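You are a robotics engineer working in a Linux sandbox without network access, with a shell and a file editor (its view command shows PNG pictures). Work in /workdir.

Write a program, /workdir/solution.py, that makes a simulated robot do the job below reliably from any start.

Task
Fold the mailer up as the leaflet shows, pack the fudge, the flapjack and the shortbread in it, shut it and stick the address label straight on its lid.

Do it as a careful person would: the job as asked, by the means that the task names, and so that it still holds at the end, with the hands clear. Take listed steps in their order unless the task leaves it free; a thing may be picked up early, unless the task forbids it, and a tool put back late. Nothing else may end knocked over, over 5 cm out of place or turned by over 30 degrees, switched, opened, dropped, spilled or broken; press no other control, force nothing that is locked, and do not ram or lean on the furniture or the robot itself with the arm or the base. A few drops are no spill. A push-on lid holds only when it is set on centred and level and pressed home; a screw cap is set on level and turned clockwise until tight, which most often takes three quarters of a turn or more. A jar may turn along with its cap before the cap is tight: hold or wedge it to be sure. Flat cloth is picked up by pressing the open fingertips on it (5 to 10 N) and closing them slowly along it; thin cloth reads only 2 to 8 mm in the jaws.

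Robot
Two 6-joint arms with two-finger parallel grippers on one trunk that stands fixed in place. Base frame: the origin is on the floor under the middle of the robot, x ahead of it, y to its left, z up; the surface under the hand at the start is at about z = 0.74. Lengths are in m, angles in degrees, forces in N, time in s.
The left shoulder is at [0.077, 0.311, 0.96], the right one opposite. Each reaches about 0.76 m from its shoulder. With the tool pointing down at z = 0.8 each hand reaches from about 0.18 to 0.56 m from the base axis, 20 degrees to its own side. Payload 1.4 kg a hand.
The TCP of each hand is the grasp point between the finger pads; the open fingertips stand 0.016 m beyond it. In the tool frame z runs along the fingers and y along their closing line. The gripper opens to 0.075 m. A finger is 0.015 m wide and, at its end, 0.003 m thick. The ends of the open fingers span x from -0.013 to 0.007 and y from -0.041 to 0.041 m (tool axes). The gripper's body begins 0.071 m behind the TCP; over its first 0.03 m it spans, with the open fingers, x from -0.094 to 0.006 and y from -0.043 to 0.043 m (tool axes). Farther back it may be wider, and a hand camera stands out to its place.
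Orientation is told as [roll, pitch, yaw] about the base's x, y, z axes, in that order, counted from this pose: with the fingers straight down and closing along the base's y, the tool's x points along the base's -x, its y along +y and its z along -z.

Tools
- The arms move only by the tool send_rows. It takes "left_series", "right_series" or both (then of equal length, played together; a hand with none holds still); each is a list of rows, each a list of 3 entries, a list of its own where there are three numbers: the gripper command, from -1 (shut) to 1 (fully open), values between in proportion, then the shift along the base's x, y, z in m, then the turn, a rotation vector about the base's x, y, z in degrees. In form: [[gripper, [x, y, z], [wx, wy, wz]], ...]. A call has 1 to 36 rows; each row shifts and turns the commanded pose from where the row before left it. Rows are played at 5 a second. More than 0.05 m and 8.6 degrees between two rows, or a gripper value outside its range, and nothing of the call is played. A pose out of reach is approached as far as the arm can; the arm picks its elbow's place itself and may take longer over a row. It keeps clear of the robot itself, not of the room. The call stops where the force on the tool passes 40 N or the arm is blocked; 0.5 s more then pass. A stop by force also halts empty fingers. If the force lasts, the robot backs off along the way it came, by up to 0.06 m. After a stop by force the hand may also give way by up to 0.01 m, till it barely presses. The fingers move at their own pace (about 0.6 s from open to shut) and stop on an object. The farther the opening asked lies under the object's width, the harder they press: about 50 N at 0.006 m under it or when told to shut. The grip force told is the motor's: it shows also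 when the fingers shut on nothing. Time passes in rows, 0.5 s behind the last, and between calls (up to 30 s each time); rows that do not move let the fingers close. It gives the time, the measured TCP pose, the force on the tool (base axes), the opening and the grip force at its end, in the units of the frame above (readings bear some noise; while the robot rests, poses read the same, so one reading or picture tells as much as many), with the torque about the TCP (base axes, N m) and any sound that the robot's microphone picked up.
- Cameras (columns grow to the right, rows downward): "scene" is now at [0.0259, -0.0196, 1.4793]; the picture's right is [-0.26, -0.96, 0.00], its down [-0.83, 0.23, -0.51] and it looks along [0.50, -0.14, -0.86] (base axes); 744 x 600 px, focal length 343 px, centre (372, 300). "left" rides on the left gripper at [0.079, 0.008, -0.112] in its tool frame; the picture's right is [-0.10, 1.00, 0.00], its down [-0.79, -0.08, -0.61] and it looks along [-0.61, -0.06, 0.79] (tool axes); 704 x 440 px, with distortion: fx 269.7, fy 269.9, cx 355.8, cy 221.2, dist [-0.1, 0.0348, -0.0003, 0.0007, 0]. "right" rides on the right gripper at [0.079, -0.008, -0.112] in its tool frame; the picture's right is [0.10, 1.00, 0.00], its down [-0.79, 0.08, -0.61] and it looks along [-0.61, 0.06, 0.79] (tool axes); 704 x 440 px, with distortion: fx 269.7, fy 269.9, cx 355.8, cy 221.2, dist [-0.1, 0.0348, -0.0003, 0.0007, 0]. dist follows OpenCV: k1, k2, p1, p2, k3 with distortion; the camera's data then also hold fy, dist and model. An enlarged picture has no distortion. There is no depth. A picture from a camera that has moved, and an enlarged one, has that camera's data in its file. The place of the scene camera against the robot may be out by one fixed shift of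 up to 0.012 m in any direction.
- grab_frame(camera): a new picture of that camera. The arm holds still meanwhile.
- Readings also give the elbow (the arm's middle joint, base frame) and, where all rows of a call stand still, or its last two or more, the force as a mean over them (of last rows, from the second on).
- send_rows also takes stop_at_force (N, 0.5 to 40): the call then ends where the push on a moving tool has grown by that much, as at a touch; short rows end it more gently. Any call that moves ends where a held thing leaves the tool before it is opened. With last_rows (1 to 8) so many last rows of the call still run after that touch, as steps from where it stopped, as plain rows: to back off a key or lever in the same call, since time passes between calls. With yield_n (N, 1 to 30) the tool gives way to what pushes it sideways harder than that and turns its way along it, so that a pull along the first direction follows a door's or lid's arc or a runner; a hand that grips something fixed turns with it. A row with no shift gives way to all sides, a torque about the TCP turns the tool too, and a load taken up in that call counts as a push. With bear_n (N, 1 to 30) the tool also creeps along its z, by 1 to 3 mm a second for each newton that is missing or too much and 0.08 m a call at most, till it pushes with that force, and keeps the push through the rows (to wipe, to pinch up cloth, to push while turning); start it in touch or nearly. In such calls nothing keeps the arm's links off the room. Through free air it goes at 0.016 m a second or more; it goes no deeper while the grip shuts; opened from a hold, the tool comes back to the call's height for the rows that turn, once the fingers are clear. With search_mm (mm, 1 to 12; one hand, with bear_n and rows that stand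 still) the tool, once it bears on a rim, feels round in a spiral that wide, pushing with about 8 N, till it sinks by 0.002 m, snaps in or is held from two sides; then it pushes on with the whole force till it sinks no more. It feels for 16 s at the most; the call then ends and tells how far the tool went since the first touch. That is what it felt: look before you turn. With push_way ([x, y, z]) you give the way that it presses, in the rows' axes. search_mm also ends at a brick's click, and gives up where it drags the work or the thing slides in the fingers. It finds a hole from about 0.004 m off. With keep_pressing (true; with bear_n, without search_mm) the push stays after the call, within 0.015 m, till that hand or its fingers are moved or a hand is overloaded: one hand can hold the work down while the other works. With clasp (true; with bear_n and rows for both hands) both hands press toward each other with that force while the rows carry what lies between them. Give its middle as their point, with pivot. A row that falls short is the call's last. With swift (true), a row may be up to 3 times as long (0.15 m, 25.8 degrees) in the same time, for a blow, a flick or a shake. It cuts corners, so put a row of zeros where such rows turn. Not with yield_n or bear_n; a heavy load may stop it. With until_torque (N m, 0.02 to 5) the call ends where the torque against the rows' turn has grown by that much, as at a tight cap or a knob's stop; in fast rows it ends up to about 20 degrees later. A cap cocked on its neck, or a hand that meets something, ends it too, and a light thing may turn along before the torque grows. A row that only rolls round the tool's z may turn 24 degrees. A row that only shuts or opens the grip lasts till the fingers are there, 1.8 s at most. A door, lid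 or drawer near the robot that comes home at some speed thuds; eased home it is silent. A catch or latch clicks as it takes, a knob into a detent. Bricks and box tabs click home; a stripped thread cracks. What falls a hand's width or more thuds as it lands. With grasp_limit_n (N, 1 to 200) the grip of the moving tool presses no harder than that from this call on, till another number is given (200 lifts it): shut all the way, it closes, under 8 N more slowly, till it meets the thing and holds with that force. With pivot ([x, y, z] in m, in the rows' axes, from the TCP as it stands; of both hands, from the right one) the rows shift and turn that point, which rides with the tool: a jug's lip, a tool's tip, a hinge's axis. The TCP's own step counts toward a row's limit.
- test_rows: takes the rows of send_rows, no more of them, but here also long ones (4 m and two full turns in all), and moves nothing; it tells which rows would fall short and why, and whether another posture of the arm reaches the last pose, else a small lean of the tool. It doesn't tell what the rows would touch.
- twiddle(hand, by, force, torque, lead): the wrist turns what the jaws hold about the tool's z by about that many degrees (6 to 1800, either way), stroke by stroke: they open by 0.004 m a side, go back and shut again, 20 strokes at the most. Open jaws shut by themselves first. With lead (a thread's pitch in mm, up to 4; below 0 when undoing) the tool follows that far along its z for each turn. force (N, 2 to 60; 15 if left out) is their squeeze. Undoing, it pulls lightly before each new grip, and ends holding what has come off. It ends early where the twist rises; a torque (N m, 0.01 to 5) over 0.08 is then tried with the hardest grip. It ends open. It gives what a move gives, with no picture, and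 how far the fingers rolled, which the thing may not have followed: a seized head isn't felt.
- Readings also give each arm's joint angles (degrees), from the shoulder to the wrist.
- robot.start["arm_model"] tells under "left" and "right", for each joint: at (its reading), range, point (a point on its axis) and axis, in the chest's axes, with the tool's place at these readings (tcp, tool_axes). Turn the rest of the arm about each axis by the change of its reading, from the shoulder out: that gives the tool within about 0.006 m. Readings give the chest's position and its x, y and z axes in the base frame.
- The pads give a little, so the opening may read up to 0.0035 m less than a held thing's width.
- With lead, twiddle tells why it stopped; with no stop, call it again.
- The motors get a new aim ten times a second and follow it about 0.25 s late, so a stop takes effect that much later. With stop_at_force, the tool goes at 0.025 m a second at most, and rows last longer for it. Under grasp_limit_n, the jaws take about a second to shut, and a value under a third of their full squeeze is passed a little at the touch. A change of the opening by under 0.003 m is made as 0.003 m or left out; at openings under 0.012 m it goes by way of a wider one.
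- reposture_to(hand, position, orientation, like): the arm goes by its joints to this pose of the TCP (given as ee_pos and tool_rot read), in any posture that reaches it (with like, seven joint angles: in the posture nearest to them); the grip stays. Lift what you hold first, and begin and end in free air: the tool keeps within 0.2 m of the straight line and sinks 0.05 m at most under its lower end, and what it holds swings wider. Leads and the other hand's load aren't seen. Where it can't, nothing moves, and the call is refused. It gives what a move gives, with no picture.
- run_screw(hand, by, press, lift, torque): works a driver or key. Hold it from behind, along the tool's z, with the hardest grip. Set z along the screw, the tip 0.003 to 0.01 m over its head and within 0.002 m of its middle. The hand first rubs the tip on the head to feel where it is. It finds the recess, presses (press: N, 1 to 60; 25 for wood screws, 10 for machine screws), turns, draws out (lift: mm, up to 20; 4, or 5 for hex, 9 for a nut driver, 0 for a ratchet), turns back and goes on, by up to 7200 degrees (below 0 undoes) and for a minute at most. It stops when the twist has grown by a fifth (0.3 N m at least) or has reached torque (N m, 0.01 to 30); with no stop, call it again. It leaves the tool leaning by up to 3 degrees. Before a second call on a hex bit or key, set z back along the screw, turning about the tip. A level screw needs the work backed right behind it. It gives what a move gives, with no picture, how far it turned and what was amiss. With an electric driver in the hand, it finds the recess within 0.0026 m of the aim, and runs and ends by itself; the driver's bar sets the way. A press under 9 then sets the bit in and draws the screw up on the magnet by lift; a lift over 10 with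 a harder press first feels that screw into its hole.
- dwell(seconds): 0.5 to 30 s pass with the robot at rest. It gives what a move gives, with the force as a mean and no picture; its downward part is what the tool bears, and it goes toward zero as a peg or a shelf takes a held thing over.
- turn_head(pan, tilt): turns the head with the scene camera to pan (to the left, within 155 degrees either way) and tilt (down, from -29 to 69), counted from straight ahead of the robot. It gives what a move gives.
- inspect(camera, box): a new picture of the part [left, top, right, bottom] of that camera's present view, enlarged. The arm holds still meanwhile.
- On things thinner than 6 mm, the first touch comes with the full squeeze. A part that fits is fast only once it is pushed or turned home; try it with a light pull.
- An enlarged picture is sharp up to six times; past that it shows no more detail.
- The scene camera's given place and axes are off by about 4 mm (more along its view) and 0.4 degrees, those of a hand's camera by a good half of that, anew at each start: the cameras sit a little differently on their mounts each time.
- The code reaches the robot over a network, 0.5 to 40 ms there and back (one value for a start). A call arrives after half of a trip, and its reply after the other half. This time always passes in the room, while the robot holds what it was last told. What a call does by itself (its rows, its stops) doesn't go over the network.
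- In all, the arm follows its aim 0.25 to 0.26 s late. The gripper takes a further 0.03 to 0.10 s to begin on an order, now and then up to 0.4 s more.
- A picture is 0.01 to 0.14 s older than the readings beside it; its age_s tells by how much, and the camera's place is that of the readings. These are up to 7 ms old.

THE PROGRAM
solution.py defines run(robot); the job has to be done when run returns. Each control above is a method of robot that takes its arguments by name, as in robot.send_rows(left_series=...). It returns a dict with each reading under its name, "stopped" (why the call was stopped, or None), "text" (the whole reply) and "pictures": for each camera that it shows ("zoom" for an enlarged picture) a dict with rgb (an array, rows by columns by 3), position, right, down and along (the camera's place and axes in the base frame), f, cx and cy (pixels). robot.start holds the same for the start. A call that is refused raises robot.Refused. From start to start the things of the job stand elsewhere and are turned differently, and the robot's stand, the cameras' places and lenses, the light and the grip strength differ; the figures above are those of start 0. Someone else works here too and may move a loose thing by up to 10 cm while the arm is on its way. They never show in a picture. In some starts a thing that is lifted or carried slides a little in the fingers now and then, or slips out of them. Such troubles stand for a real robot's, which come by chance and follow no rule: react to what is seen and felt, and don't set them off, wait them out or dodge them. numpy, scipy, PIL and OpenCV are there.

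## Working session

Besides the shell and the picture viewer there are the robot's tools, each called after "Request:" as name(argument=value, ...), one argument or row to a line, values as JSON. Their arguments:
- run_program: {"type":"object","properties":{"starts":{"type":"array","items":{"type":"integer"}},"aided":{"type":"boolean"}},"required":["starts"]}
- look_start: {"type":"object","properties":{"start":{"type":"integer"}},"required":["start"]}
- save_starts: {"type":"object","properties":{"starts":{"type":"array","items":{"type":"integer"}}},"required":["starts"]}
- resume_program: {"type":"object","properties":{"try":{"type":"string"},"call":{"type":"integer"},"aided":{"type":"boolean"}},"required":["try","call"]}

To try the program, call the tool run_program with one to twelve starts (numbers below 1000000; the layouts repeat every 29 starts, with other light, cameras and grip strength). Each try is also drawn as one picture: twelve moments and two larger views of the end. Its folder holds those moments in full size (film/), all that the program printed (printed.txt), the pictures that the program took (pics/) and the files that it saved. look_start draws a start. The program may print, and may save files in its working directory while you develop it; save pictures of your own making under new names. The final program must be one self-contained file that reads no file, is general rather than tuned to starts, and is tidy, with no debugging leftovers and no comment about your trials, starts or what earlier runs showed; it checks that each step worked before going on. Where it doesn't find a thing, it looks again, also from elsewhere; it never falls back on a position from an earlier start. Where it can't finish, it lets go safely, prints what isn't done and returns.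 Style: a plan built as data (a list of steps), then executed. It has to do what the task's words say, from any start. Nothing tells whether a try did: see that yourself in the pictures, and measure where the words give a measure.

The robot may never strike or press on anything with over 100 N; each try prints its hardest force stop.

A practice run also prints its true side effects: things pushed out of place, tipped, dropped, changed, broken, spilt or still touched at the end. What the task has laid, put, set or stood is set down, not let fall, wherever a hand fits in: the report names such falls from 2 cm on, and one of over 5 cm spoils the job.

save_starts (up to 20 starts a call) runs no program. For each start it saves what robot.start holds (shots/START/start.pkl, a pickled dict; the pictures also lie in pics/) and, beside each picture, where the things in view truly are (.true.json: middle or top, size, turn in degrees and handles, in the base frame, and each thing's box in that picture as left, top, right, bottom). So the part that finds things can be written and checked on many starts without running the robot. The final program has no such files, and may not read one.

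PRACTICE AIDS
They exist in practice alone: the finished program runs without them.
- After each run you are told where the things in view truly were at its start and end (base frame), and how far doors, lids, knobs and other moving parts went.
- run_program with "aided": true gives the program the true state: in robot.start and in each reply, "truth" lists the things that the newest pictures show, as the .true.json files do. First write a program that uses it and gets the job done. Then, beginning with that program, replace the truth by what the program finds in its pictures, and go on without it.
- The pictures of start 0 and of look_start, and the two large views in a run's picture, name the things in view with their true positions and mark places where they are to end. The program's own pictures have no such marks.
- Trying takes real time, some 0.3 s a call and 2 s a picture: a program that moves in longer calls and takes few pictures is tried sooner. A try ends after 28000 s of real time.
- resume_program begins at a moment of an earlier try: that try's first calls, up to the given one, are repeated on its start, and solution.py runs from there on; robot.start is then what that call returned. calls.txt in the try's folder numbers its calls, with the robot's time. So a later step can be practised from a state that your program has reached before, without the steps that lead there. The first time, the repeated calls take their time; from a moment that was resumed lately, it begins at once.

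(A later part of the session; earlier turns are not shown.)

Request:
run_program(
  starts=[0,1,2,3],
  aided=true,
)

```text
start 0: the program ran to its end; ended at 690 s after 402 calls; force stops 0; side effects: none; picture: runs/075_start0/film.png
truly, at the start (base frame, m): mailer middle [0.452, -0.091, 0.741], turned -61.0 degrees; fudge middle [0.386, 0.269, 0.756], turned -99.0 degrees; mailer inside top [0.456, -0.089, 0.743], turned -61.0 degrees; flapjack middle [0.472, 0.259, 0.756], turned -96.0 degrees; shortbread middle [0.559, 0.25, 0.756], turned -93.0 degrees; address label middle [0.478, -0.478, 0.815], turned -63.0 degrees; orange t-shirt middle [0.421, 0.461, 0.751], its own corners (two of the hem, then the upper outer ends) [[0.54, 0.485, 0.753], [0.538, 0.42, 0.749], [0.452, 0.391, 0.749], [0.453, 0.534, 0.751]], the middle of its top edge [0.546, 0.464, 0.748], 27% lying open; label feeder middle [0.511, -0.46, 0.777], turned -63.0 degrees; mailer right front ear middle [0.43, -0.244, 0.741], turned to -0.0 degrees (shut 90.0, open 0.0); home bakes board middle [0.472, 0.259, 0.744], turned -96.0 degrees; mailer front wall middle [0.369, -0.138, 0.741], turned to 0.0 degrees (shut 90.0, open 0.0); mailer right inner wall middle [0.554, -0.272, 0.741], turned to 0.0 degrees (shut 90.0, open 0.0); mailer right wall top middle [0.536, -0.24, 0.741], turned to 0.0 degrees (shut 90.0, open 0.0); mailer right outer wall middle [0.517, -0.207, 0.741], turned to 0.0 degrees (shut 90.0, open 0.0); mailer left inner wall middle [0.35, 0.091, 0.741], turned to 0.0 degrees (shut 90.0, open 0.0)
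truly, at the end (base frame, m): shortbread middle [0.377, -0.024, 0.751], turned -10.0 degrees; address label middle [0.363, -0.048, 0.81], turned -102.0 degrees; orange t-shirt middle [0.421, 0.461, 0.751], its own corners (two of the hem, then the upper outer ends) [[0.54, 0.485, 0.753], [0.538, 0.42, 0.749], [0.452, 0.391, 0.749], [0.453, 0.534, 0.751]], the middle of its top edge [0.546, 0.464, 0.748], 27% lying open; home bakes board middle [0.472, 0.259, 0.744], turned -96.0 degrees; mailer right wall top middle [0.355, -0.115, 0.811], turned to 87.0 degrees (shut 90.0, open 0.0); label feeder middle [0.511, -0.46, 0.777], turned -63.0 degrees; mailer right outer wall middle [0.354, -0.118, 0.776], turned to 89.6 degrees (shut 90.0, open 0.0); mailer right inner wall middle [0.356, -0.111, 0.777], turned to 92.4 degrees (shut 90.0, open 0.0); mailer right lid wing middle [0.357, -0.107, 0.782], turned to 89.1 degrees (shut 90.0, open 0.0); mailer left wall top middle [0.392, 0.072, 0.811], turned to 89.7 degrees (shut 90.0, open 0.0); mailer left outer wall middle [0.393, 0.075, 0.776], turned to 89.6 degrees (shut 90.0, open 0.0); mailer left inner wall middle [0.392, 0.068, 0.777], turned to 90.4 degrees (shut 90.0, open 0.0); mailer left lid wing middle [0.392, 0.064, 0.782], turned to 88.4 degrees (shut 90.0, open 0.0); mailer lid middle [0.374, -0.022, 0.808], turned to 91.1 degrees (shut 90.0, open 0.0); mailer front wall middle [0.313, -0.01, 0.776], turned to 89.2 degrees (shut 90.0, open 0.0); mailer tuck flap middle [0.316, -0.01, 0.775], turned to 88.5 degrees (shut 90.0, open 0.0)
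truly, parts that move: mailer right front ear turns from 90 (shut) to 0 (open) degrees: -0 at the start, -0 to 140.3 on the way, 89.5 at the end; mailer front wall turns from 90 (shut) to 0 (open) degrees: 0 at the start, -37.2 to 96.5 on the way, 89.2 at the end; mailer right inner wall turns from 90 (shut) to 0 (open) degrees: 0 at the start, -0.2 to 111 on the way, 92.4 at the end; mailer right wall top turns from 90 (shut) to 0 (open) degrees: 0 at the start, -0.1 to 99.5 on the way, 87 at the end; mailer right outer wall turns from 90 (shut) to 0 (open) degrees: 0 at the start, -2 to 90.4 on the way, 89.6 at the end; mailer left inner wall turns from 90 (shut) to 0 (open) degrees: 0 at the start, 0 to 110.7 on the way, 90.4 at the end; mailer left wall top turns from 90 (shut) to 0 (open) degrees: 0 at the start, 0 to 98.1 on the way, 89.7 at the end; mailer left outer wall turns from 90 (shut) to 0 (open) degrees: 0 at the start, -1.7 to 90.3 on the way, 89.6 at the end
Trying to stick the label on: the label is not on the lid.
Trying to stick the label on: the label is not to be seen.
Trying to stick the label on: the label is not to be seen.

start 1: the program ran to its end; ended at 657 s after 378 calls; force stops 1, the hardest at 40 N; side effects: none; picture: runs/075_start1/film.png
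truly, at the start (base frame, m): mailer middle [0.474, 0.014, 0.741], turned -123.0 degrees; fudge middle [0.406, 0.292, 0.756], turned -75.0 degrees; mailer inside top [0.477, 0.012, 0.743], turned -123.0 degrees; flapjack middle [0.488, 0.319, 0.756], turned -72.0 degrees; shortbread middle [0.571, 0.347, 0.756], turned -69.0 degrees; address label middle [0.451, -0.29, 0.815], turned -111.0 degrees; mailer right front ear middle [0.327, -0.036, 0.741], turned to -0.0 degrees (shut 90.0, open 0.0); orange t-shirt middle [0.421, 0.561, 0.751], its own corners (two of the hem, then the upper outer ends) [[0.54, 0.585, 0.753], [0.538, 0.52, 0.749], [0.452, 0.491, 0.749], [0.453, 0.634, 0.751]], the middle of its top edge [0.546, 0.564, 0.748], 27% lying open; mailer right wall top middle [0.38, -0.129, 0.741], turned to 0.0 degrees (shut 90.0, open 0.0); mailer right inner wall middle [0.36, -0.16, 0.741], turned to 0.0 degrees (shut 90.0, open 0.0); mailer right outer wall middle [0.401, -0.097, 0.741], turned to 0.0 degrees (shut 90.0, open 0.0); mailer front wall middle [0.394, 0.067, 0.741], turned to 0.0 degrees (shut 90.0, open 0.0); mailer right back ear middle [0.486, -0.14, 0.741], turned to 0.0 degrees (shut 90.0, open 0.0); mailer back wall middle [0.554, -0.039, 0.741], turned to -0.0 degrees (shut 90.0, open 0.0); mailer left front ear middle [0.462, 0.168, 0.741], turned to -0.0 degrees (shut 90.0, open 0.0); home bakes board middle [0.488, 0.319, 0.744], turned -72.0 degrees
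truly, at the end (base frame, m): mailer middle [0.416, -0.038, 0.741], turned -87.0 degrees; shortbread middle [0.417, -0.037, 0.751], turned 3.0 degrees; address label middle [0.425, -0.063, 0.81], turned -89.0 degrees; label feeder middle [0.486, -0.304, 0.777], turned -111.0 degrees; home bakes board middle [0.483, 0.332, 0.744], turned -77.0 degrees; mailer right wall top middle [0.422, -0.133, 0.811], turned to 88.8 degrees (shut 90.0, open 0.0); mailer right front ear middle [0.387, -0.135, 0.775], turned to 89.5 degrees (shut 90.0, open 0.0); mailer right outer wall middle [0.422, -0.137, 0.776], turned to 89.6 degrees (shut 90.0, open 0.0); orange t-shirt middle [0.421, 0.561, 0.751], its own corners (two of the hem, then the upper outer ends) [[0.54, 0.585, 0.753], [0.538, 0.52, 0.749], [0.452, 0.491, 0.749], [0.453, 0.634, 0.751]], the middle of its top edge [0.546, 0.564, 0.748], 27% lying open; mailer right lid wing middle [0.422, -0.125, 0.782], turned to 89.1 degrees (shut 90.0, open 0.0); mailer right inner wall middle [0.421, -0.129, 0.777], turned to 90.6 degrees (shut 90.0, open 0.0); mailer left wall top middle [0.411, 0.057, 0.811], turned to 86.4 degrees (shut 90.0, open 0.0); mailer left front ear middle [0.377, 0.055, 0.775], turned to 89.5 degrees (shut 90.0, open 0.0); mailer left outer wall middle [0.411, 0.06, 0.776], turned to 89.6 degrees (shut 90.0, open 0.0); mailer left inner wall middle [0.411, 0.053, 0.777], turned to 93.0 degrees (shut 90.0, open 0.0); mailer left lid wing middle [0.412, 0.049, 0.782], turned to 89.1 degrees (shut 90.0, open 0.0)
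truly, parts that move: mailer right front ear turns from 90 (shut) to 0 (open) degrees: -0 at the start, -0 to 144.7 on the way, 89.5 at the end; mailer right wall top turns from 90 (shut) to 0 (open) degrees: 0 at the start, -3.3 to 99.7 on the way, 88.8 at the end; mailer right inner wall turns from 90 (shut) to 0 (open) degrees: 0 at the start, -2.9 to 109.6 on the way, 90.6 at the end; mailer right outer wall turns from 90 (shut) to 0 (open) degrees: 0 at the start, -6.8 to 90.4 on the way, 89.6 at the end; mailer front wall turns from 90 (shut) to 0 (open) degrees: 0 at the start, -36.1 to 96.5 on the way, 89.2 at the end; mailer right back ear turns from 90 (shut) to 0 (open) degrees: 0 at the start, -22.3 to 143.5 on the way, 89.6 at the end; mailer back wall turns from 90 (shut) to 0 (open) degrees: -0 at the start, -0.1 to 151.6 on the way, 91.1 at the end; mailer left front ear turns from 90 (shut) to 0 (open) degrees: -0 at the start, -0 to 144.2 on the way, 89.5 at the end
Trying to roll in the left wall: the arm was stopped: stopped in row 2 (left hand): the force on the tool passed its limit at 40 N (the readings are from after the stop); the commanded pose is now the measured one.
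The label lies 2.1 degrees off straight.

start 2: the program ran to its end; ended at 185 s after 112 calls; force stops 0; side effects: none; picture: runs/075_start2/film.png
truly, at the start (base frame, m): mailer middle [0.441, -0.147, 0.741], turned -88.0 degrees; fudge middle [0.406, 0.218, 0.756], turned -101.0 degrees; mailer inside top [0.445, -0.147, 0.743], turned -88.0 degrees; flapjack middle [0.493, 0.206, 0.756], turned -98.0 degrees; shortbread middle [0.579, 0.194, 0.756], turned -95.0 degrees; address label middle [0.461, -0.51, 0.815], turned -57.0 degrees; mailer front wall middle [0.346, -0.15, 0.741], turned to 0.0 degrees (shut 90.0, open 0.0); mailer right front ear middle [0.351, -0.273, 0.741], turned to -0.0 degrees (shut 90.0, open 0.0); mailer right outer wall middle [0.446, -0.28, 0.741], turned to 0.0 degrees (shut 90.0, open 0.0); mailer right wall top middle [0.447, -0.318, 0.741], turned to 0.0 degrees (shut 90.0, open 0.0); mailer left front ear middle [0.342, -0.028, 0.741], turned to -0.0 degrees (shut 90.0, open 0.0); mailer right inner wall middle [0.449, -0.355, 0.741], turned to 0.0 degrees (shut 90.0, open 0.0); orange t-shirt middle [0.42, 0.411, 0.751], its own corners (two of the hem, then the upper outer ends) [[0.54, 0.435, 0.753], [0.538, 0.37, 0.749], [0.452, 0.341, 0.749], [0.453, 0.484, 0.751]], the middle of its top edge [0.546, 0.414, 0.748], 27% lying open; mailer back wall middle [0.537, -0.144, 0.741], turned to -0.0 degrees (shut 90.0, open 0.0); mailer right back ear middle [0.54, -0.266, 0.741], turned to 0.0 degrees (shut 90.0, open 0.0); mailer left outer wall middle [0.437, -0.014, 0.741], turned to 0.0 degrees (shut 90.0, open 0.0)
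truly, at the end (base frame, m): mailer middle [0.447, -0.148, 0.742], turned -93.0 degrees; fudge middle [0.406, 0.218, 0.756], turned -101.0 degrees; mailer inside top [0.451, -0.148, 0.743], turned -93.0 degrees; flapjack middle [0.493, 0.206, 0.756], turned -98.0 degrees; shortbread middle [0.579, 0.194, 0.756], turned -95.0 degrees; address label middle [0.461, -0.51, 0.815], turned -57.0 degrees; mailer right front ear middle [0.348, -0.266, 0.75], turned to 0.1 degrees (shut 90.0, open 0.0); orange t-shirt middle [0.42, 0.411, 0.751], its own corners (two of the hem, then the upper outer ends) [[0.54, 0.435, 0.753], [0.538, 0.37, 0.749], [0.452, 0.341, 0.749], [0.453, 0.484, 0.751]], the middle of its top edge [0.546, 0.414, 0.748], 27% lying open; mailer right inner wall middle [0.437, -0.356, 0.742], turned to -0.1 degrees (shut 90.0, open 0.0); mailer right wall top middle [0.439, -0.319, 0.742], turned to -0.1 degrees (shut 90.0, open 0.0); mailer right outer wall middle [0.441, -0.281, 0.742], turned to 0.1 degrees (shut 90.0, open 0.0); mailer front wall middle [0.352, -0.144, 0.75], turned to 14.7 degrees (shut 90.0, open 0.0); label feeder middle [0.493, -0.49, 0.777], turned -57.0 degrees; home bakes board middle [0.493, 0.206, 0.744], turned -98.0 degrees; mailer right back ear middle [0.536, -0.275, 0.742], turned to 0.3 degrees (shut 90.0, open 0.0); mailer back wall middle [0.543, -0.153, 0.742], turned to -0.1 degrees (shut 90.0, open 0.0)
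truly, parts that move: mailer front wall turns from 90 (shut) to 0 (open) degrees: 0 at the start, 0 to 47.6 on the way, 14.7 at the end; mailer right front ear turns from 90 (shut) to 0 (open) degrees: -0 at the start, -0 to 0.1 on the way, 0.1 at the end; mailer right outer wall turns from 90 (shut) to 0 (open) degrees: 0 at the start, 0 to 0.3 on the way, 0.1 at the end; mailer right wall top turns from 90 (shut) to 0 (open) degrees: 0 at the start, -0.2 to 0 on the way, -0.1 at the end; mailer left front ear turns from 90 (shut) to 0 (open) degrees: -0 at the start, -0 to 0.1 on the way, 0.1 at the end; mailer right inner wall turns from 90 (shut) to 0 (open) degrees: 0 at the start, -0.1 to 0 on the way, -0.1 at the end; mailer back wall turns from 90 (shut) to 0 (open) degrees: -0 at the start, -0.2 to -0 on the way, -0.1 at the end; mailer right back ear turns from 90 (shut) to 0 (open) degrees: 0 at the start, 0 to 0.3 on the way, 0.3 at the end
Trying to draw the mailer near: the front wall is not firmly in the jaws.
Trying to draw the mailer near: the front wall is not firmly in the jaws.
Trying to draw the mailer near: the front wall is not firmly in the jaws.

start 3: the program ran to its end; ended at 512 s after 291 calls; force stops 1, the hardest at 40 N; side effects: bake shortbread was dropped, not set down; shortbread was let fall 9 cm into its place; picture: runs/075_start3/film.png
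truly, at the start (base frame, m): mailer middle [0.343, -0.025, 0.741], turned -63.0 degrees; fudge middle [0.314, 0.377, 0.756], turned -116.0 degrees; mailer inside top [0.346, -0.023, 0.743], turned -63.0 degrees; flapjack middle [0.394, 0.344, 0.756], turned -113.0 degrees; shortbread middle [0.475, 0.311, 0.756], turned -110.0 degrees; address label middle [0.383, -0.383, 0.815], turned -89.0 degrees; mailer front wall middle [0.257, -0.068, 0.741], turned to 0.0 degrees (shut 90.0, open 0.0); mailer right front ear middle [0.313, -0.177, 0.741], turned to -0.0 degrees (shut 90.0, open 0.0); mailer right outer wall middle [0.402, -0.143, 0.741], turned to 0.0 degrees (shut 90.0, open 0.0); mailer right wall top middle [0.419, -0.177, 0.741], turned to 0.0 degrees (shut 90.0, open 0.0); mailer back wall middle [0.429, 0.019, 0.741], turned to -0.0 degrees (shut 90.0, open 0.0); mailer right back ear middle [0.482, -0.092, 0.741], turned to 0.0 degrees (shut 90.0, open 0.0); mailer right inner wall middle [0.436, -0.211, 0.741], turned to 0.0 degrees (shut 90.0, open 0.0); mailer left front ear middle [0.203, 0.042, 0.741], turned to -0.0 degrees (shut 90.0, open 0.0); mailer left outer wall middle [0.283, 0.094, 0.741], turned to 0.0 degrees (shut 90.0, open 0.0); mailer left inner wall middle [0.249, 0.161, 0.741], turned to 0.0 degrees (shut 90.0, open 0.0)
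truly, at the end (base frame, m): mailer middle [0.38, 0.029, 0.741], turned -89.0 degrees; fudge middle [0.378, -0.023, 0.751], turned 178.0 degrees; mailer inside top [0.384, 0.029, 0.743], turned -89.0 degrees; flapjack middle [0.381, 0.083, 0.751], turned -179.0 degrees; shortbread middle [0.372, 0.026, 0.751], turned 178.0 degrees; address label middle [0.383, -0.383, 0.815], turned -89.0 degrees; label feeder middle [0.421, -0.382, 0.777], turned -89.0 degrees; home bakes board middle [0.394, 0.344, 0.744], turned -113.0 degrees; mailer left lid wing middle [0.442, 0.143, 0.871], turned to 0.8 degrees (shut 90.0, open 0.0); orange t-shirt middle [0.321, 0.561, 0.751], its own corners (two of the hem, then the upper outer ends) [[0.44, 0.585, 0.753], [0.438, 0.52, 0.749], [0.352, 0.491, 0.749], [0.353, 0.634, 0.751]], the middle of its top edge [0.446, 0.564, 0.748], 27% lying open; mailer left wall top middle [0.378, 0.124, 0.81], turned to 91.9 degrees (shut 90.0, open 0.0); mailer left outer wall middle [0.378, 0.127, 0.776], turned to 89.6 degrees (shut 90.0, open 0.0); mailer left inner wall middle [0.378, 0.12, 0.776], turned to 87.5 degrees (shut 90.0, open 0.0); mailer right lid wing middle [0.446, -0.083, 0.871], turned to 0.5 degrees (shut 90.0, open 0.0); mailer right wall top middle [0.382, -0.067, 0.811], turned to 88.3 degrees (shut 90.0, open 0.0); mailer right outer wall middle [0.382, -0.07, 0.776], turned to 89.6 degrees (shut 90.0, open 0.0)
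truly, parts that move: mailer front wall turns from 90 (shut) to 0 (open) degrees: 0 at the start, -37.9 to 97.8 on the way, 90.5 at the end; mailer right front ear turns from 90 (shut) to 0 (open) degrees: -0 at the start, -0 to 140.1 on the way, 89.6 at the end; mailer right outer wall turns from 90 (shut) to 0 (open) degrees: 0 at the start, -2 to 90.4 on the way, 89.6 at the end; mailer right wall top turns from 90 (shut) to 0 (open) degrees: 0 at the start, -0.1 to 99.5 on the way, 88.3 at the end; mailer back wall turns from 90 (shut) to 0 (open) degrees: -0 at the start, -0.1 to 150.8 on the way, 89.3 at the end; mailer right back ear turns from 90 (shut) to 0 (open) degrees: 0 at the start, -20.5 to 139.3 on the way, 89.5 at the end; mailer right inner wall turns from 90 (shut) to 0 (open) degrees: 0 at the start, -0.1 to 106.4 on the way, 91.1 at the end; mailer left front ear turns from 90 (shut) to 0 (open) degrees: -0 at the start, -0 to 136.4 on the way, 89.6 at the end
Trying to roll in the right wall: the arm was stopped: stopped in row 2 (right hand): the force on the tool passed its limit at 40 N (the readings are from after the stop); the commanded pose is now the measured one.
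Trying to pack the shortbread: the shortbread is not in the jaws.
Trying to pack the shortbread: the shortbread is not to be seen.
Trying to pack the shortbread: the shortbread is not to be seen.
```

```bash
cd /workdir; ./lk 075_start2 'grip_front|check_card|release_front|tip_front:9(1|2)[0-9]|fit|!!|== ' | sed -n 4,60p | cut -c1-170
```

```text
 fit (451.6 -153.5|-89.1) q0.70 
 fit (453.1 -162.7|-88.4) q0.45 
35 32s tip_front:917 l [-3 -1.5 0.7][-0.5 0.2 -0.2] F[-4 -2 1] w75.0/0 M(441 -147 0|-88) 
38 36s tip_front:919 l [-0.7 3 3.3][0.4 -0.6 0.4] F[-5 -3 23] w74.8/0 M(442 -147 1|-88) 
39 37s tip_front:920 l [-0.7 2.1 3 ][0.2 -0.7 0.6] F[-8 -6 24] w68.9/13 M(441 -147 1|-88) 
40 41s tip_front:923 l [-0.3 2.6 2.4][0.8 0.2 0.7] F[-5 -5 22] w68.3/11 M(442 -147 0|-88) front=15
41 44s tip_front:923 l [1.7 8.3 -2.2][1.3 -0.5 1.1] F[-2 -2 17] w43.9/0 M(441 -147 1|-88) 
42 46s tip_front:929 l [1.4 -0.5 -6.1][-0.5 0 -0.1] F[0 0 -2] w74.8/0 M(441 -147 1|-88) 
 fit (451.5 -158.5|-88.7) q0.31 
44 46s tip_front:917 l [1.7 0.5 4.6][-0.1 -0.3 0 ] F[-3 -4 2] w74.8/0 M(441 -147 1|-88)
48 51s tip_front:919 l [-0.4 0.7 3.3][0.4 -0.3 0.2] F[-5 -2 22] w74.5/0 M(441 -147 1|-88)
49 53s tip_front:920 l [-0.9 0.9 3.3][0.4 -0.6 0.7] F[-5 -4 23] w68.3/9 M(440 -147 1|-88)
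50 56s tip_front:923 l [0.2 6.8 -0.8][1.2 -0.4 1 ] F[-2 -2 17] w43.3/0 M(439 -147 1|-88)
51 58s tip_front:929 l [0.4 4.5 -2.3][0.3 -0.6 0.2] F[0 1 -2] w75.0/0 M(439 -147 1|-88)
 fit (449.4 -157.6|-88.5) q0.34 
53 59s tip_front:917 l [0.2 2.1 4 ][-0.1 -0.3 0.2] F[-1 0 2] w75.0/0 M(439 -147 1|-88)
55 61s tip_front:919 l [-1.2 2.6 3 ][0.4 -0.9 -0 ] F[-5 -1 23] w75.0/0 M(439 -146 1|-88)
56 64s tip_front:920 l [13 -2.7 3 ][0.2 -3.5 -1.2] F[-3 -7 18] w46.2/1 M(444 -146 1|-87)
57 67s tip_front:923 l [12.8 6.2 1.1][3.4 -2.6 -0.8] F[0 -4 16] w42.6/0 M(444 -146 1|-87)
58 70s tip_front:923 l [12.7 6 0.8][3.2 -2.7 -0.8] F[1 -2 17] w42.6/0 M(444 -146 1|-87)
59 72s tip_front:923 l [0.1 -13.9 -17.5][-1.6 1.6 -1.2] F[9 9 12] w44.1/0 M(444 -146 1|-87)
60 75s tip_front:929 l [-1.6 -2.8 -4.1][-0.6 0.3 -0.2] F[2 2 0] w74.8/0 M(443 -142 1|-87)
 fit (466.4 -155.7|-82.0) front=21 q0.27 
62 76s tip_front:917 l [0.3 0.1 5.2][-0.1 -0.1 -0.2] F[1 1 2] w74.8/0 M(443 -142 1|-87)
64 79s tip_front:919 l [0.2 1.2 3.1][0.3 -0.9 0.4] F[-6 -4 24] w74.5/0 M(442 -142 1|-87)
65 81s tip_front:920 l [14 -2 3.4][0.4 -3.7 -0.9] F[-2 -3 20] w48.3/2 M(446 -142 0|-87)
66 84s tip_front:923 l [2.9 -8.6 -16.9][0.4 0.5 -1.6] F[10 10 11] w42.4/0 M(446 -142 1|-87)
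67 87s tip_front:929 l [-2.3 1.2 -6.3][-0.7 0.2 0.2] F[4 3 -1] w75.0/0 M(444 -136 1|-87)
 fit (469.9 -150.0|-81.5) front=34 q0.25 
69 88s tip_front:917 l [1.4 3.1 5 ][-0.1 -0.4 0.2] F[1 2 4] w75.0/0 M(444 -136 1|-87)
71 90s tip_front:919 l [-1.7 1.2 3 ][0.4 -0.7 0.2] F[-5 0 24] w75.0/0 M(444 -136 1|-87)
72 92s tip_front:920 l [-2.4 -1.4 2.4][0.3 -0.4 0.7] F[-9 -7 24] w62.6/13 M(443 -136 1|-87)
73 95s tip_front:923 l [-3.3 -2.1 -6.4][0.6 1.4 -1.4] F[5 9 16] w62.4/13 M(449 -144 0|-88) front=48
74 98s tip_front:929 l [-1.9 -1 -6 ][-0.5 0.6 0 ] F[0 0 -2] w75.0/0 M(445 -144 1|-88) front=18
 fit (454.2 -155.8|-89.2) front=20 q0.31 
== saved 01 at call 76 99s M(445 -144 1|-88) front=18
78 105s grip_front:971 r [1.3 1.2 2.8][0.2 -0.3 -0.1] F[1 0 2] w75.0/0 M(445 -144 1|-88) front=18
79 108s grip_front:972 r [-1.4 -10.9 20 ][-2.2 0.6 -0.1] F[1 -7 14] w17.2/50 M(477 -141 1|-88) front=34
!! step 2 draw the mailer near [('draw_in', 954), ('grip_front', 976), ('check_card', 677)] Trouble('the front wall is not firmly in the jaws')
80 111s release_front:985 r [-0.3 5.1 1.1][0.6 0.2 0.1] F[0 3 0] w68.9/0 M(477 -141 1|-89) front=15
81 112s release_front:986 r [-0.2 0.1 -1.9][-0.5 0.3 -0.1] F[-1 1 -3] w68.9/0 M(477 -141 1|-89) front=15
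 fit (430.2 -148.4|-90.6) front=57 back=-13 q0.24 
 fit (487.7 -148.6|-89.8) front=16 q0.66 
 fit (487.7 -148.6|-89.8) front=16 q0.66 
 fit (487.7 -148.6|-89.8) front=16 q0.66 
 fit (487.7 -148.6|-89.8) front=16 q0.66 
90 133s grip_front:971 r [0.6 1.5 5.6][0.9 -0.4 -0.2] F[0 5 1] w74.8/0 M(477 -141 1|-89) front=15
91 136s grip_front:972 r [-0.6 0.9 3.8][1.1 -0.4 -0 ] F[0 -2 0] w0.0/34 M(478 -141 1|-89) front=15
!! step 2 draw the mailer near [('draw_in', 954), ('grip_front', 976), ('check_card', 677)] Trouble('the front wall is not firmly in the jaws')
92 138s release_front:985 r [0.8 4.3 2.2][1 -0.4 0.1] F[1 3 -1] w69.1/0 M(462 -145 1|-91) front=14
93 139s release_front:986 r [-1.9 0.3 -0.3][0.3 -0.5 0.1] F[-1 6 -2] w69.3/0 M(462 -145 1|-91) front=15
 fit (471.7 -152.1|-91.7) front=39 q0.59 front~4.3
 fit (471.7 -152.1|-91.7) front=39 q0.59 front~4.3
 fit (471.7 -152.1|-91.7) front=39 q0.59 front~4.3
 fit (471.7 -152.1|-91.7) front=39 q0.59 front~4.3
 fit (471.7 -152.1|-91.7) front=39 q0.59 front~4.3
102 161s grip_front:971 r [1.7 1.5 5.1][0.7 -0 -0.2] F[2 1 3] w74.8/0 M(462 -145 1|-91) front=15
```

View /workdir/runs/075_start1/film.png

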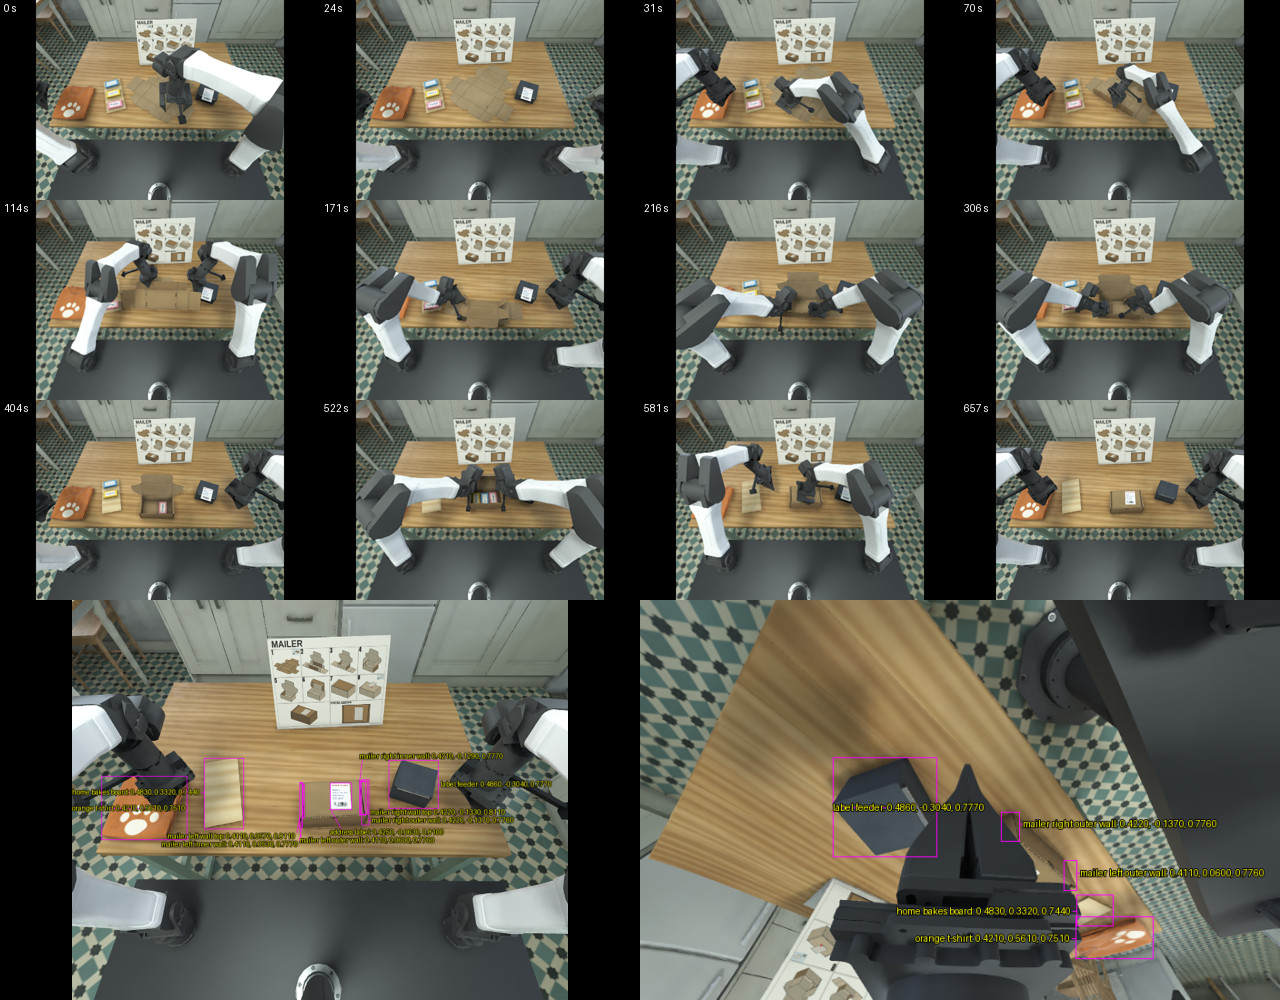

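```bash
cd /workdir && grep -E 'pick|pack|check_held|STOP|SOUND|!!|find_sweet' runs/075_start3/log.txt | tail -32 | sed -E 's/(fear|bear|outer|top|inner|wing)[LR]=-?[0-9]+ ?//g; s/(front|back)=[0-9]+ ?//g; s/LAB\([^)]*\)\[[^]]*\] ?//; s/\[ +/[/g; s/  +/ /g' | cut -c1-200
```

```text
227 406s pick:1259 l [0.4 -4.2 -3.4][-1. 0.6 -0.2] F[0 -1 0] w72.0/0 stops so far: 1, the hardest at 40 N M(380 30 0|-89 t0) fud(34 -4 10|0 t0) 
228 409s pick:1260 l [-0. -3.3 -2.5][-0.8 0.2 -0.3] F[-1 -1 0] w47.7/16 stops so far: 1, the hardest at 40 N M(380 30 0|-89 t0) fud(34 -4 10|0 t0) 
229 410s pick:1262 l [0.2 -5.4 -5.9][-1.2 0.3 -0.4] F[0 -2 -5] w47.7/16 stops so far: 1, the hardest at 40 N M(380 30 0|-89 t0) fud(34 -4 10|0 t0) 
230 411s pick:1264 l [-0.9 -3.6 -6.5][-1. 0.3 -0.2] F[0 -3 -5] w47.7/16 stops so far: 1, the hardest at 40 N M(380 30 0|-89 t0) fud(34 -4 10|0 t0) 
231 414s pack:1276 l [-0.9 -3.8 -2.6][-0.4 0.2 -0.5] F[-1 -1 2] w47.7/16 stops so far: 1, the hardest at 40 N M(380 30 0|-89 t0) fud(34 -4 10|0 t0) fla(-35 -4 90|-1 t0) 
232 416s pack:1278 l [-0.7 -3.1 -0.1][-0.2 0.1 -0.5] F[-2 -1 2] w47.7/16 stops so far: 1, the hardest at 40 N M(380 30 0|-89 t0) fud(34 -4 10|0 t0) fla(-35 -3 36|-1 t0) 
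235 419s pack:1280 l [0.7 1.6 1.3][-0.2 0.1 -0.1] F[-4 -5 2] w47.7/16 stops so far: 1, the hardest at 40 N M(380 30 0|-89 t0) fud(34 -4 10|0 t0) fla(-33 2 10|0 t0) 
236 420s pack:1282 l [1.1 2.5 -0.5][0.3 -0.1 -0.1] F[1 2 0] w54.6/0 stops so far: 1, the hardest at 40 N M(380 30 0|-89 t0) fud(34 -4 10|0 t0) fla(-33 2 10|0 t0) 
237 421s pack:1283 l [0.2 0.7 -3.8][0.1 -0. -0.2] F[3 6 -5] w54.6/0 stops so far: 1, the hardest at 40 N M(380 30 0|-89 t0) fud(34 -4 10|0 t0) fla(-33 2 10|0 t0) 
 find_sweet shortbread (array([477.1, 309.4, 756. ]), 72, 1.1)
 find_sweet shortbread (array([476.8, 309.3, 756. ]), 71, 1.2)
249 442s pick:1243 l [0.7 3.1 6.1][-0. 0.1 -0.5] F[-1 0 2] w72.0/0 stops so far: 1, the hardest at 40 N M(380 29 0|-89 t0) fud(52 -3 10|-3 t0) fla(-54 2 10|0 t0) 
 find_sweet shortbread (array([476.5, 313.1, 756. ]), 69, 2.2)
251 443s pick:1252 l [1.6 2.3 5.4][-0. 0.3 -0.5] F[0 2 1] w72.0/0 stops so far: 1, the hardest at 40 N M(380 29 0|-89 t0) fud(52 -3 10|-3 t0) fla(-54 2 10|0 t0) 
255 448s pick:1254 l [-0.7 1.4 13.6][0.5 -0. 0. ] F[0 -1 7] w72.0/0 stops so far: 1, the hardest at 40 N M(380 29 0|-89 t0) fud(52 -3 10|-3 t0) fla(-54 2 10|0 t0) 
256 449s pick:1259 l [-1.4 -3.7 -3.8][-0.6 0.1 -0. ] F[0 -6 1] w72.0/0 stops so far: 1, the hardest at 40 N M(380 29 0|-89 t0) fud(52 -3 10|-3 t0) fla(-54 2 10|0 t0) 
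257 452s pick:1260 l [-1.4 -2.2 -3.4][-0.2 -0. -0.1] F[-1 1 0] w47.7/14 stops so far: 1, the hardest at 40 N M(380 29 0|-89 t0) fud(52 -3 10|-3 t0) fla(-54 2 10|0 t0) 
258 453s pick:1262 l [-0.8 -4.2 -5.9][-0.5 0. -0.1] F[0 1 -3] w47.7/14 stops so far: 1, the hardest at 40 N M(380 29 0|-89 t0) fud(52 -3 10|-3 t0) fla(-54 2 10|0 t0) 
259 454s pick:1264 l [0. -1.6 -6.2][-0.4 0.1 -0.1] F[-2 -6 -4] w47.7/14 stops so far: 1, the hardest at 40 N M(380 29 0|-89 t0) fud(52 -3 10|-3 t0) fla(-54 2 10|0 t0) 
260 STOP stopped in row 17 (left hand): the held thing left the tool; the comma
260 459s pack:1276 l [-0.3 1. 1.8][0.5 -0.5 -0.2] F[1 0 -1] w25.2/0 stops so far: 1, the hardest at 40 N M(380 29 0|-89 t0) fud(52 -3 10|-3 t0) fla(-54 2 10|0 t0) sho(3 -8 10|-3 t0) 
!! step 15 pack the shortbread [('pack', 1277), ('check_held', 1269)] Trouble('the shortbread is not in the jaws')
 find_sweet shortbread None
 find_sweet shortbread None
 find_sweet shortbread None
 find_sweet shortbread None
!! step 15 pack the shortbread [('pack', 1273), ('pick', 1236), ('locate_sweet', 858), ('search', 783)] Trouble('the shortbread is not to be seen')
 find_sweet shortbread None
 find_sweet shortbread None
 find_sweet shortbread None
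 find_sweet shortbread None
!! step 15 pack the shortbread [('pack', 1273), ('pick', 1236), ('locate_sweet', 858), ('search', 783)] Trouble('the shortbread is not to be seen')
```

```bash
cd /workdir && ./lk 075_start1 'latch|insist|STOP|!!|seat|roll_side:116[3-9]' | sed -n 3,24p | cut -c1-200; ./lk 075_start3 'latch|STOP|!!' | sed -n 2,24p | cut -c1-200
```

```text
132 246s roll_side:1164 l [2 -6.2 -0.3][-1.7 -0.5 -0.3] F[-8 0 9] w39.6/3 r [0.7 3 -0.1][0.9 0.1 0.2] F[6 -1 3] w2.2/39 M(395 -14 0|-92) innerL=52 topL=84 back=84
133 STOP stopped in row 7 (left hand): the held thing left the tool; the comman
133 248s roll_side:1165 l [-5.6 -8.7 5.7][-2.2 1.4 -0.1] F[1 1 0] w32.9/0 M(395 -14 1|-92) innerL=69 back=84
134 249s insist:668 l [2.1 -9.6 -1.3][-2.4 -0.5 -0 ] F[-7 1 8] w30.8/4 M(396 -15 1|-92) innerL=68 back=85
135 251s latch:1180 l [2 -6.4 -2 ][-1.8 -0.5 -0.3] F[-1 0 0] w8.4/55 r [1.5 3.9 0.5][0.9 -0.2 -0.2] F[0 0 0] w2.2/40 M(396 -16 1|-93) innerL=110 topL=71 back=85
136 252s latch:1184 l [2 -6.4 -2.1][-1.9 -0.5 -0.3] F[0 -1 1] w9.0/15 M(396 -16 1|-93) innerL=110 topL=71 back=85
137 253s latch:1187 l [3.2 -6.8 -2.8][-1.6 -0.8 -0.4] F[0 2 9] w9.0/15 M(396 -16 1|-93) innerL=109 topL=71 back=85
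138 254s latch:1187 l [3.5 -7 -3.5][-1.6 -0.8 -0.4] F[0 1 15] w9.0/14 M(396 -16 1|-93) innerL=109 topL=71 back=85
139 255s latch:1187 l [3.4 -7.1 -5.1][-1.6 -1 -0.3] F[0 -1 21] w9.1/15 M(396 -16 1|-93) innerL=101 topL=79 back=85
140 257s latch:1187 l [2.6 -9.3 -9.7][-2 -0.9 -0.5] F[1 0 25] w9.2/16 heard: click, click M(396 -16 1|-93) innerL=99 topL=81 
141 STOP stopped in row 2 (left hand): the force on the tool passed its limit a
141 257s roll_side:1169 l [0 0 0][0 0 0] F[0 1 1] w22.3/0 M(396 -16 1|-92) innerL=99 topL=80 
!! step 6 roll in the left wall [('roll_side', 1169), ('move', 1588), ('move', 626)] Trouble('the arm was stopped: stopped in row 2 (left hand): the force on the tool passed its limit at 40 N (the rea
154 285s seat_side:1197 l [-3.3 -5.8 -3.7][0.3 0.9 0.6] F[-4 -5 0] w40.0/0 M(395 -16 1|-92 t1) topL=80 innerL=99 
155 287s seat_side:1198 l [0.4 -5.6 0.4][0 0.3 0.3] F[-1 -1 22] w40.0/0 M(396 -17 0|-92) lid=-2 
156 288s seat_side:1199 l [0 -3.6 -4.4][0.5 0.6 0.3] F[3 3 -1] w40.0/0 M(396 -17 0|-92) 
180 341s roll_side:1163 r [-5.9 -6.1 -3.9][-0.7 0.4 0.7] F[1 -2 2] w61.0/0 l [1.5 -1.7 -1.3][0.5 0.1 0.5] F[-2 -1 2] w2.2/56 M(379 29 1|-89) innerR=10 
181 342s roll_side:1164 r [-0.7 -5.8 2.9][-1.2 -0.1 0.3] F[10 -4 8] w37.7/6 l [0.9 -1.8 -1.5][0.6 0.4 0.7] F[-4 1 2] w2.2/56 M(379 30 0|-89) topR=100 innerR=31 
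182 STOP stopped in row 7 (right hand): the held thing left the tool; the comma
182 345s roll_side:1165 r [3.6 -6.6 10.5][-1.2 -1.6 0.1] F[-1 1 1] w30.2/0 M(379 30 0|-89) innerR=57 topR=99 
183 346s insist:668 r [-1.2 -12.3 -4.7][-2.5 -0.1 0.1] F[6 1 8] w31.1/3 M(379 30 0|-89) innerR=60 topR=99 
184 347s insist:668 r [-1.3 -12.4 -5.4][-2.7 0.3 -0.2] F[7 -1 7] w31.1/4 M(379 30 0|-89) innerR=60 topR=99 
125 STOP stopped in row 3 (left hand): the held thing left the tool; the comman
126 STOP stopped in row 4 (left hand): the held thing left the tool; the comman
127 236s latch:1180 l [-0.1 -7.2 -0.6][-1.8 -0.1 -0.3] F[0 0 2] w8.4/56 r [2.4 3.5 1.3][0.6 -0.2 -0.4] F[2 0 1] w2.1/56 M(398 -38 1|-91) innerL=105 topL=75 
128 238s latch:1184 l [0 -7.3 -0.6][-1.8 -0.1 -0.3] F[0 0 2] w9.0/14 M(398 -38 1|-91) innerL=105 topL=75 
129 239s latch:1187 l [0.2 -7 -1.2][-1.7 -0.2 -0.4] F[-1 0 11] w9.0/15 M(398 -38 1|-91) innerL=104 topL=76 
130 240s latch:1187 l [0.7 -7.5 -2.5][-1.7 -0.3 -0.4] F[-4 -5 18] w9.0/15 heard: click, click M(398 -38 1|-91) innerL=100 topL=80 
164 STOP stopped in row 7 (right hand): the held thing left the tool; the comma
166 313s latch:1180 r [-3.3 -6.1 -2.5][-1.5 0.6 0.1] F[-2 2 -2] w8.4/55 l [-3.4 -3.7 -2.9][-0.9 0.5 -0 ] F[-1 0 0] w2.1/57 M(378 15 1|-89) innerR=106 topR=74 
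167 315s latch:1184 r [-3.6 -6.3 -2.5][-1.5 0.5 0.3] F[0 0 -1] w9.0/15 M(378 15 1|-89) innerR=106 topR=74 
168 316s latch:1187 r [-3.8 -6.2 -3.1][-1.4 0.8 0.2] F[-2 2 8] w9.0/13 M(377 15 1|-89) innerR=106 topR=74 
169 317s latch:1187 r [-4.1 -6.4 -4.1][-1.4 0.9 0.2] F[-2 0 14] w9.0/14 M(377 15 1|-89) innerR=101 topR=79 
170 318s latch:1187 r [-4.1 -6.4 -5.2][-1.4 0.9 0.4] F[1 -2 20] w9.0/14 heard: click, click M(377 15 1|-89) innerR=100 topR=81 
171 STOP stopped in row 2 (right hand): the force on the tool passed its limit 
!! step 9 roll in the right wall [('roll_side', 1169), ('move', 1588), ('move', 626)] Trouble('the arm was stopped: stopped in row 2 (right hand): the force on the tool passed its limit at 40 N (the r
260 STOP stopped in row 17 (left hand): the held thing left the tool; the comma
!! step 15 pack the shortbread [('pack', 1277), ('check_held', 1269)] Trouble('the shortbread is not in the jaws')
!! step 15 pack the shortbread [('pack', 1273), ('pick', 1236), ('locate_sweet', 858), ('search', 783)] Trouble('the shortbread is not to be seen')
!! step 15 pack the shortbread [('pack', 1273), ('pick', 1236), ('locate_sweet', 858), ('search', 783)] Trouble('the shortbread is not to be seen')
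```

```bash
cd /workdir && for r in 075_start0 075_start1; do sed -n '/== saved 19/,$p' runs/$r/log.txt | grep -E 'stick_label|find_label|fit|saved' | sed -E 's/(fear|bear|outer|top|inner|wing)[LR]=-?[0-9]+ ?//g; s/(front|back|lid|flap)=[0-9]+ ?//g; s/(fud|fla|sho)\([^)]*\) ?//g; s/\)\[[^]]*\] ?/) /; s/stops so far[^N]*N //; s/\[ +/[/g; s/  +/ /g' | cut -c1-170 | head -24; done; ls runs/075_start0/pics | grep zoom.png | tail -4
```

```text
== saved 19 at call 339 588s M(449 -28 0|-91 t0) LAB(478 -478 815|-63 t0) 
 find_label (array([490.6, -474.1, 815. ]), 26, 1.7)
 find_label (array([490.8, -474. , 815. ]), 26, 1.7)
 find_label (array([490.2, -472.2, 815. ]), 28, 2.5)
354 611s stick_label:1476 r [-5.8 4.2 2.1][0.1 -0.3 0.4] F[0 0 2] w0.3/50 LAB(461 -49 867|-91 t33) 
358 617s stick_label:1478 r [0.2 0.7 0.9][-0.1 0.1 -0.1] F[1 1 1] w0.3/50 LAB(446 -55 821|-92 t8) 
359 620s stick_label:1479 l [2.9 -0.2 2.2][0.1 -0.8 -0.1] F[1 0 4] w0.0/36 LAB(446 -55 821|-92 t8) 
360 622s stick_label:1480 l [4.9 0.4 5. ][0.7 -1.2 -0.3] F[-1 0 7] w0.0/35 LAB(446 -55 821|-92 t11) 
361 623s stick_label:1481 r [1.8 -0.9 -2.8][-0.3 -0.1 -0.8] F[0 0 -3] w20.2/0 LAB(444 -55 819|-92 t14) 
362 626s stick_label:1482 r [0.4 0.7 -2.5][-0.6 0. -0.5] F[0 1 0] w20.2/0 LAB(443 -56 811|-92 t2) 
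363 627s stick_label:1483 r [-2.5 1.1 1. ][0.4 0.6 -0.3] F[-4 3 -4] w20.2/0 LAB(443 -56 811|-92 t2) 
365 632s stick_label:1486 l [2.1 -2.7 -1.6][-0.5 -0.8 -0.2] F[-3 -6 -1] w0.0/36 LAB(443 -56 810|-92 t2) 
366 635s stick_label:1487 l [7.5 2.6 3.4][0.3 -2.4 -0.2] F[-2 -4 6] w0.0/36 LAB(438 -56 810|-92 t2) 
367 637s stick_label:1486 l [3.3 -2.7 -0.9][-0.2 -0.6 -0.1] F[-4 -13 2] w0.0/36 LAB(438 -56 810|-92 t2) 
368 640s stick_label:1487 l [7. 2.8 3.3][0.7 -2.3 -0.3] F[-3 -3 6] w0.0/35 LAB(432 -56 810|-91 t2) 
369 641s stick_label:1486 l [4.1 -3.2 1.3][-0.3 -1.2 -0.1] F[-6 -12 2] w0.0/35 LAB(432 -56 810|-91 t2) 
370 644s stick_label:1487 l [8.8 12.1 6.6][2.7 -2.6 0.4] F[-1 -3 5] w0.0/36 LAB(370 -51 810|-100 t2) 
371 646s stick_label:1488 l [1.4 -1.6 -6.1][-1. -0.5 0.1] F[1 1 -2] w0.0/36 LAB(363 -48 810|-102 t2) 
 fit (469.5 -22.1|-89.1) q0.20 
 find_label None
!! step 20 stick the label on [('stick_label', 1494)] Trouble('the label is not on the lid')
 fit (492.8 -34.2|-98.1) q0.17 
 fit (372.5 -19.8|-99.2) q0.75 
 fit (372.5 -19.8|-99.2) q0.75 
== saved 19 at call 342 596s M(452 -34 0|-88 t0) LAB(451 -290 815|-111 t0) 
 find_label (array([451.7, -283.3, 815. ]), -21, 1.0)
 find_label (array([451.9, -283.5, 815. ]), -19, 1.1)
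 find_label (array([450.8, -280.5, 815. ]), -17, 2.6)
358 619s stick_label:1476 r [0.5 3.6 3.2][0.1 -0.4 -0. ] F[-1 1 1] w0.3/53 LAB(475 -59 860|-91 t33) 
362 625s stick_label:1478 r [-1.2 2.6 3.3][0.9 0.3 0.3] F[1 -2 3] w0.3/54 LAB(463 -58 818|-90 t4) 
363 629s stick_label:1479 l [0.6 1.4 3.8][0.6 -0. -0.1] F[-4 -10 2] w0.0/43 LAB(463 -58 818|-90 t2) 
364 630s stick_label:1480 l [2.2 2.4 5.2][1.1 -0.5 -0.2] F[0 0 7] w0.0/43 LAB(463 -58 818|-90 t2) 
365 631s stick_label:1481 r [0.1 -0.8 -2.5][0.2 0.2 -0. ] F[0 -1 -2] w20.3/0 LAB(462 -58 814|-90 t2) 
366 634s stick_label:1482 r [-1.3 0.4 -2.8][0.2 -0.1 0.2] F[0 1 -2] w20.3/0 LAB(461 -58 811|-90 t2) 
367 635s stick_label:1483 r [-1.8 0.3 -1. ][0.3 -0.1 0. ] F[-5 5 -6] w20.3/0 LAB(461 -58 811|-90 t2) 
369 640s stick_label:1486 l [-0.1 0.3 -1. ][0.3 -0.2 -0. ] F[-3 -4 0] w0.0/43 LAB(461 -58 811|-90 t2) 
370 643s stick_label:1487 l [4.4 8.8 4.8][1.8 -1.5 0.3] F[-4 -4 7] w0.0/43 LAB(449 -60 810|-89 t2) 
371 644s stick_label:1486 l [0.9 -0.1 2. ][0.3 -0.1 0.1] F[-4 -11 0] w0.0/44 LAB(449 -60 810|-89 t2) 
372 648s stick_label:1487 l [4.7 9.4 5.2][2.3 -1.3 0.2] F[0 2 4] w0.0/43 LAB(437 -61 810|-89 t2) 
373 649s stick_label:1486 l [2.5 -1.1 3.2][0.6 -0.2 -0.1] F[-6 -11 0] w0.0/43 LAB(437 -61 810|-89 t2) 
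374 652s stick_label:1487 l [6.4 10.7 7.1][2.6 -2. 0.3] F[4 7 2] w0.0/43 LAB(426 -63 810|-89 t2) 
375 654s stick_label:1488 l [1.6 0.3 -4.4][-0.1 -0. -0.2] F[-2 -1 -3] w0.0/43 LAB(425 -63 810|-89 t2) 
 fit (442.4 -32.4|-85.9) q0.41 
 find_label (array([422.6, -57. , 810. ]), 2, 0.7)
== saved 20 at call 378 657s M(416 -38 0|-87 t0) LAB(425 -63 810|-89 t2) 
433_zoom.png
434_zoom.png
445_zoom.png
446_zoom.png
```

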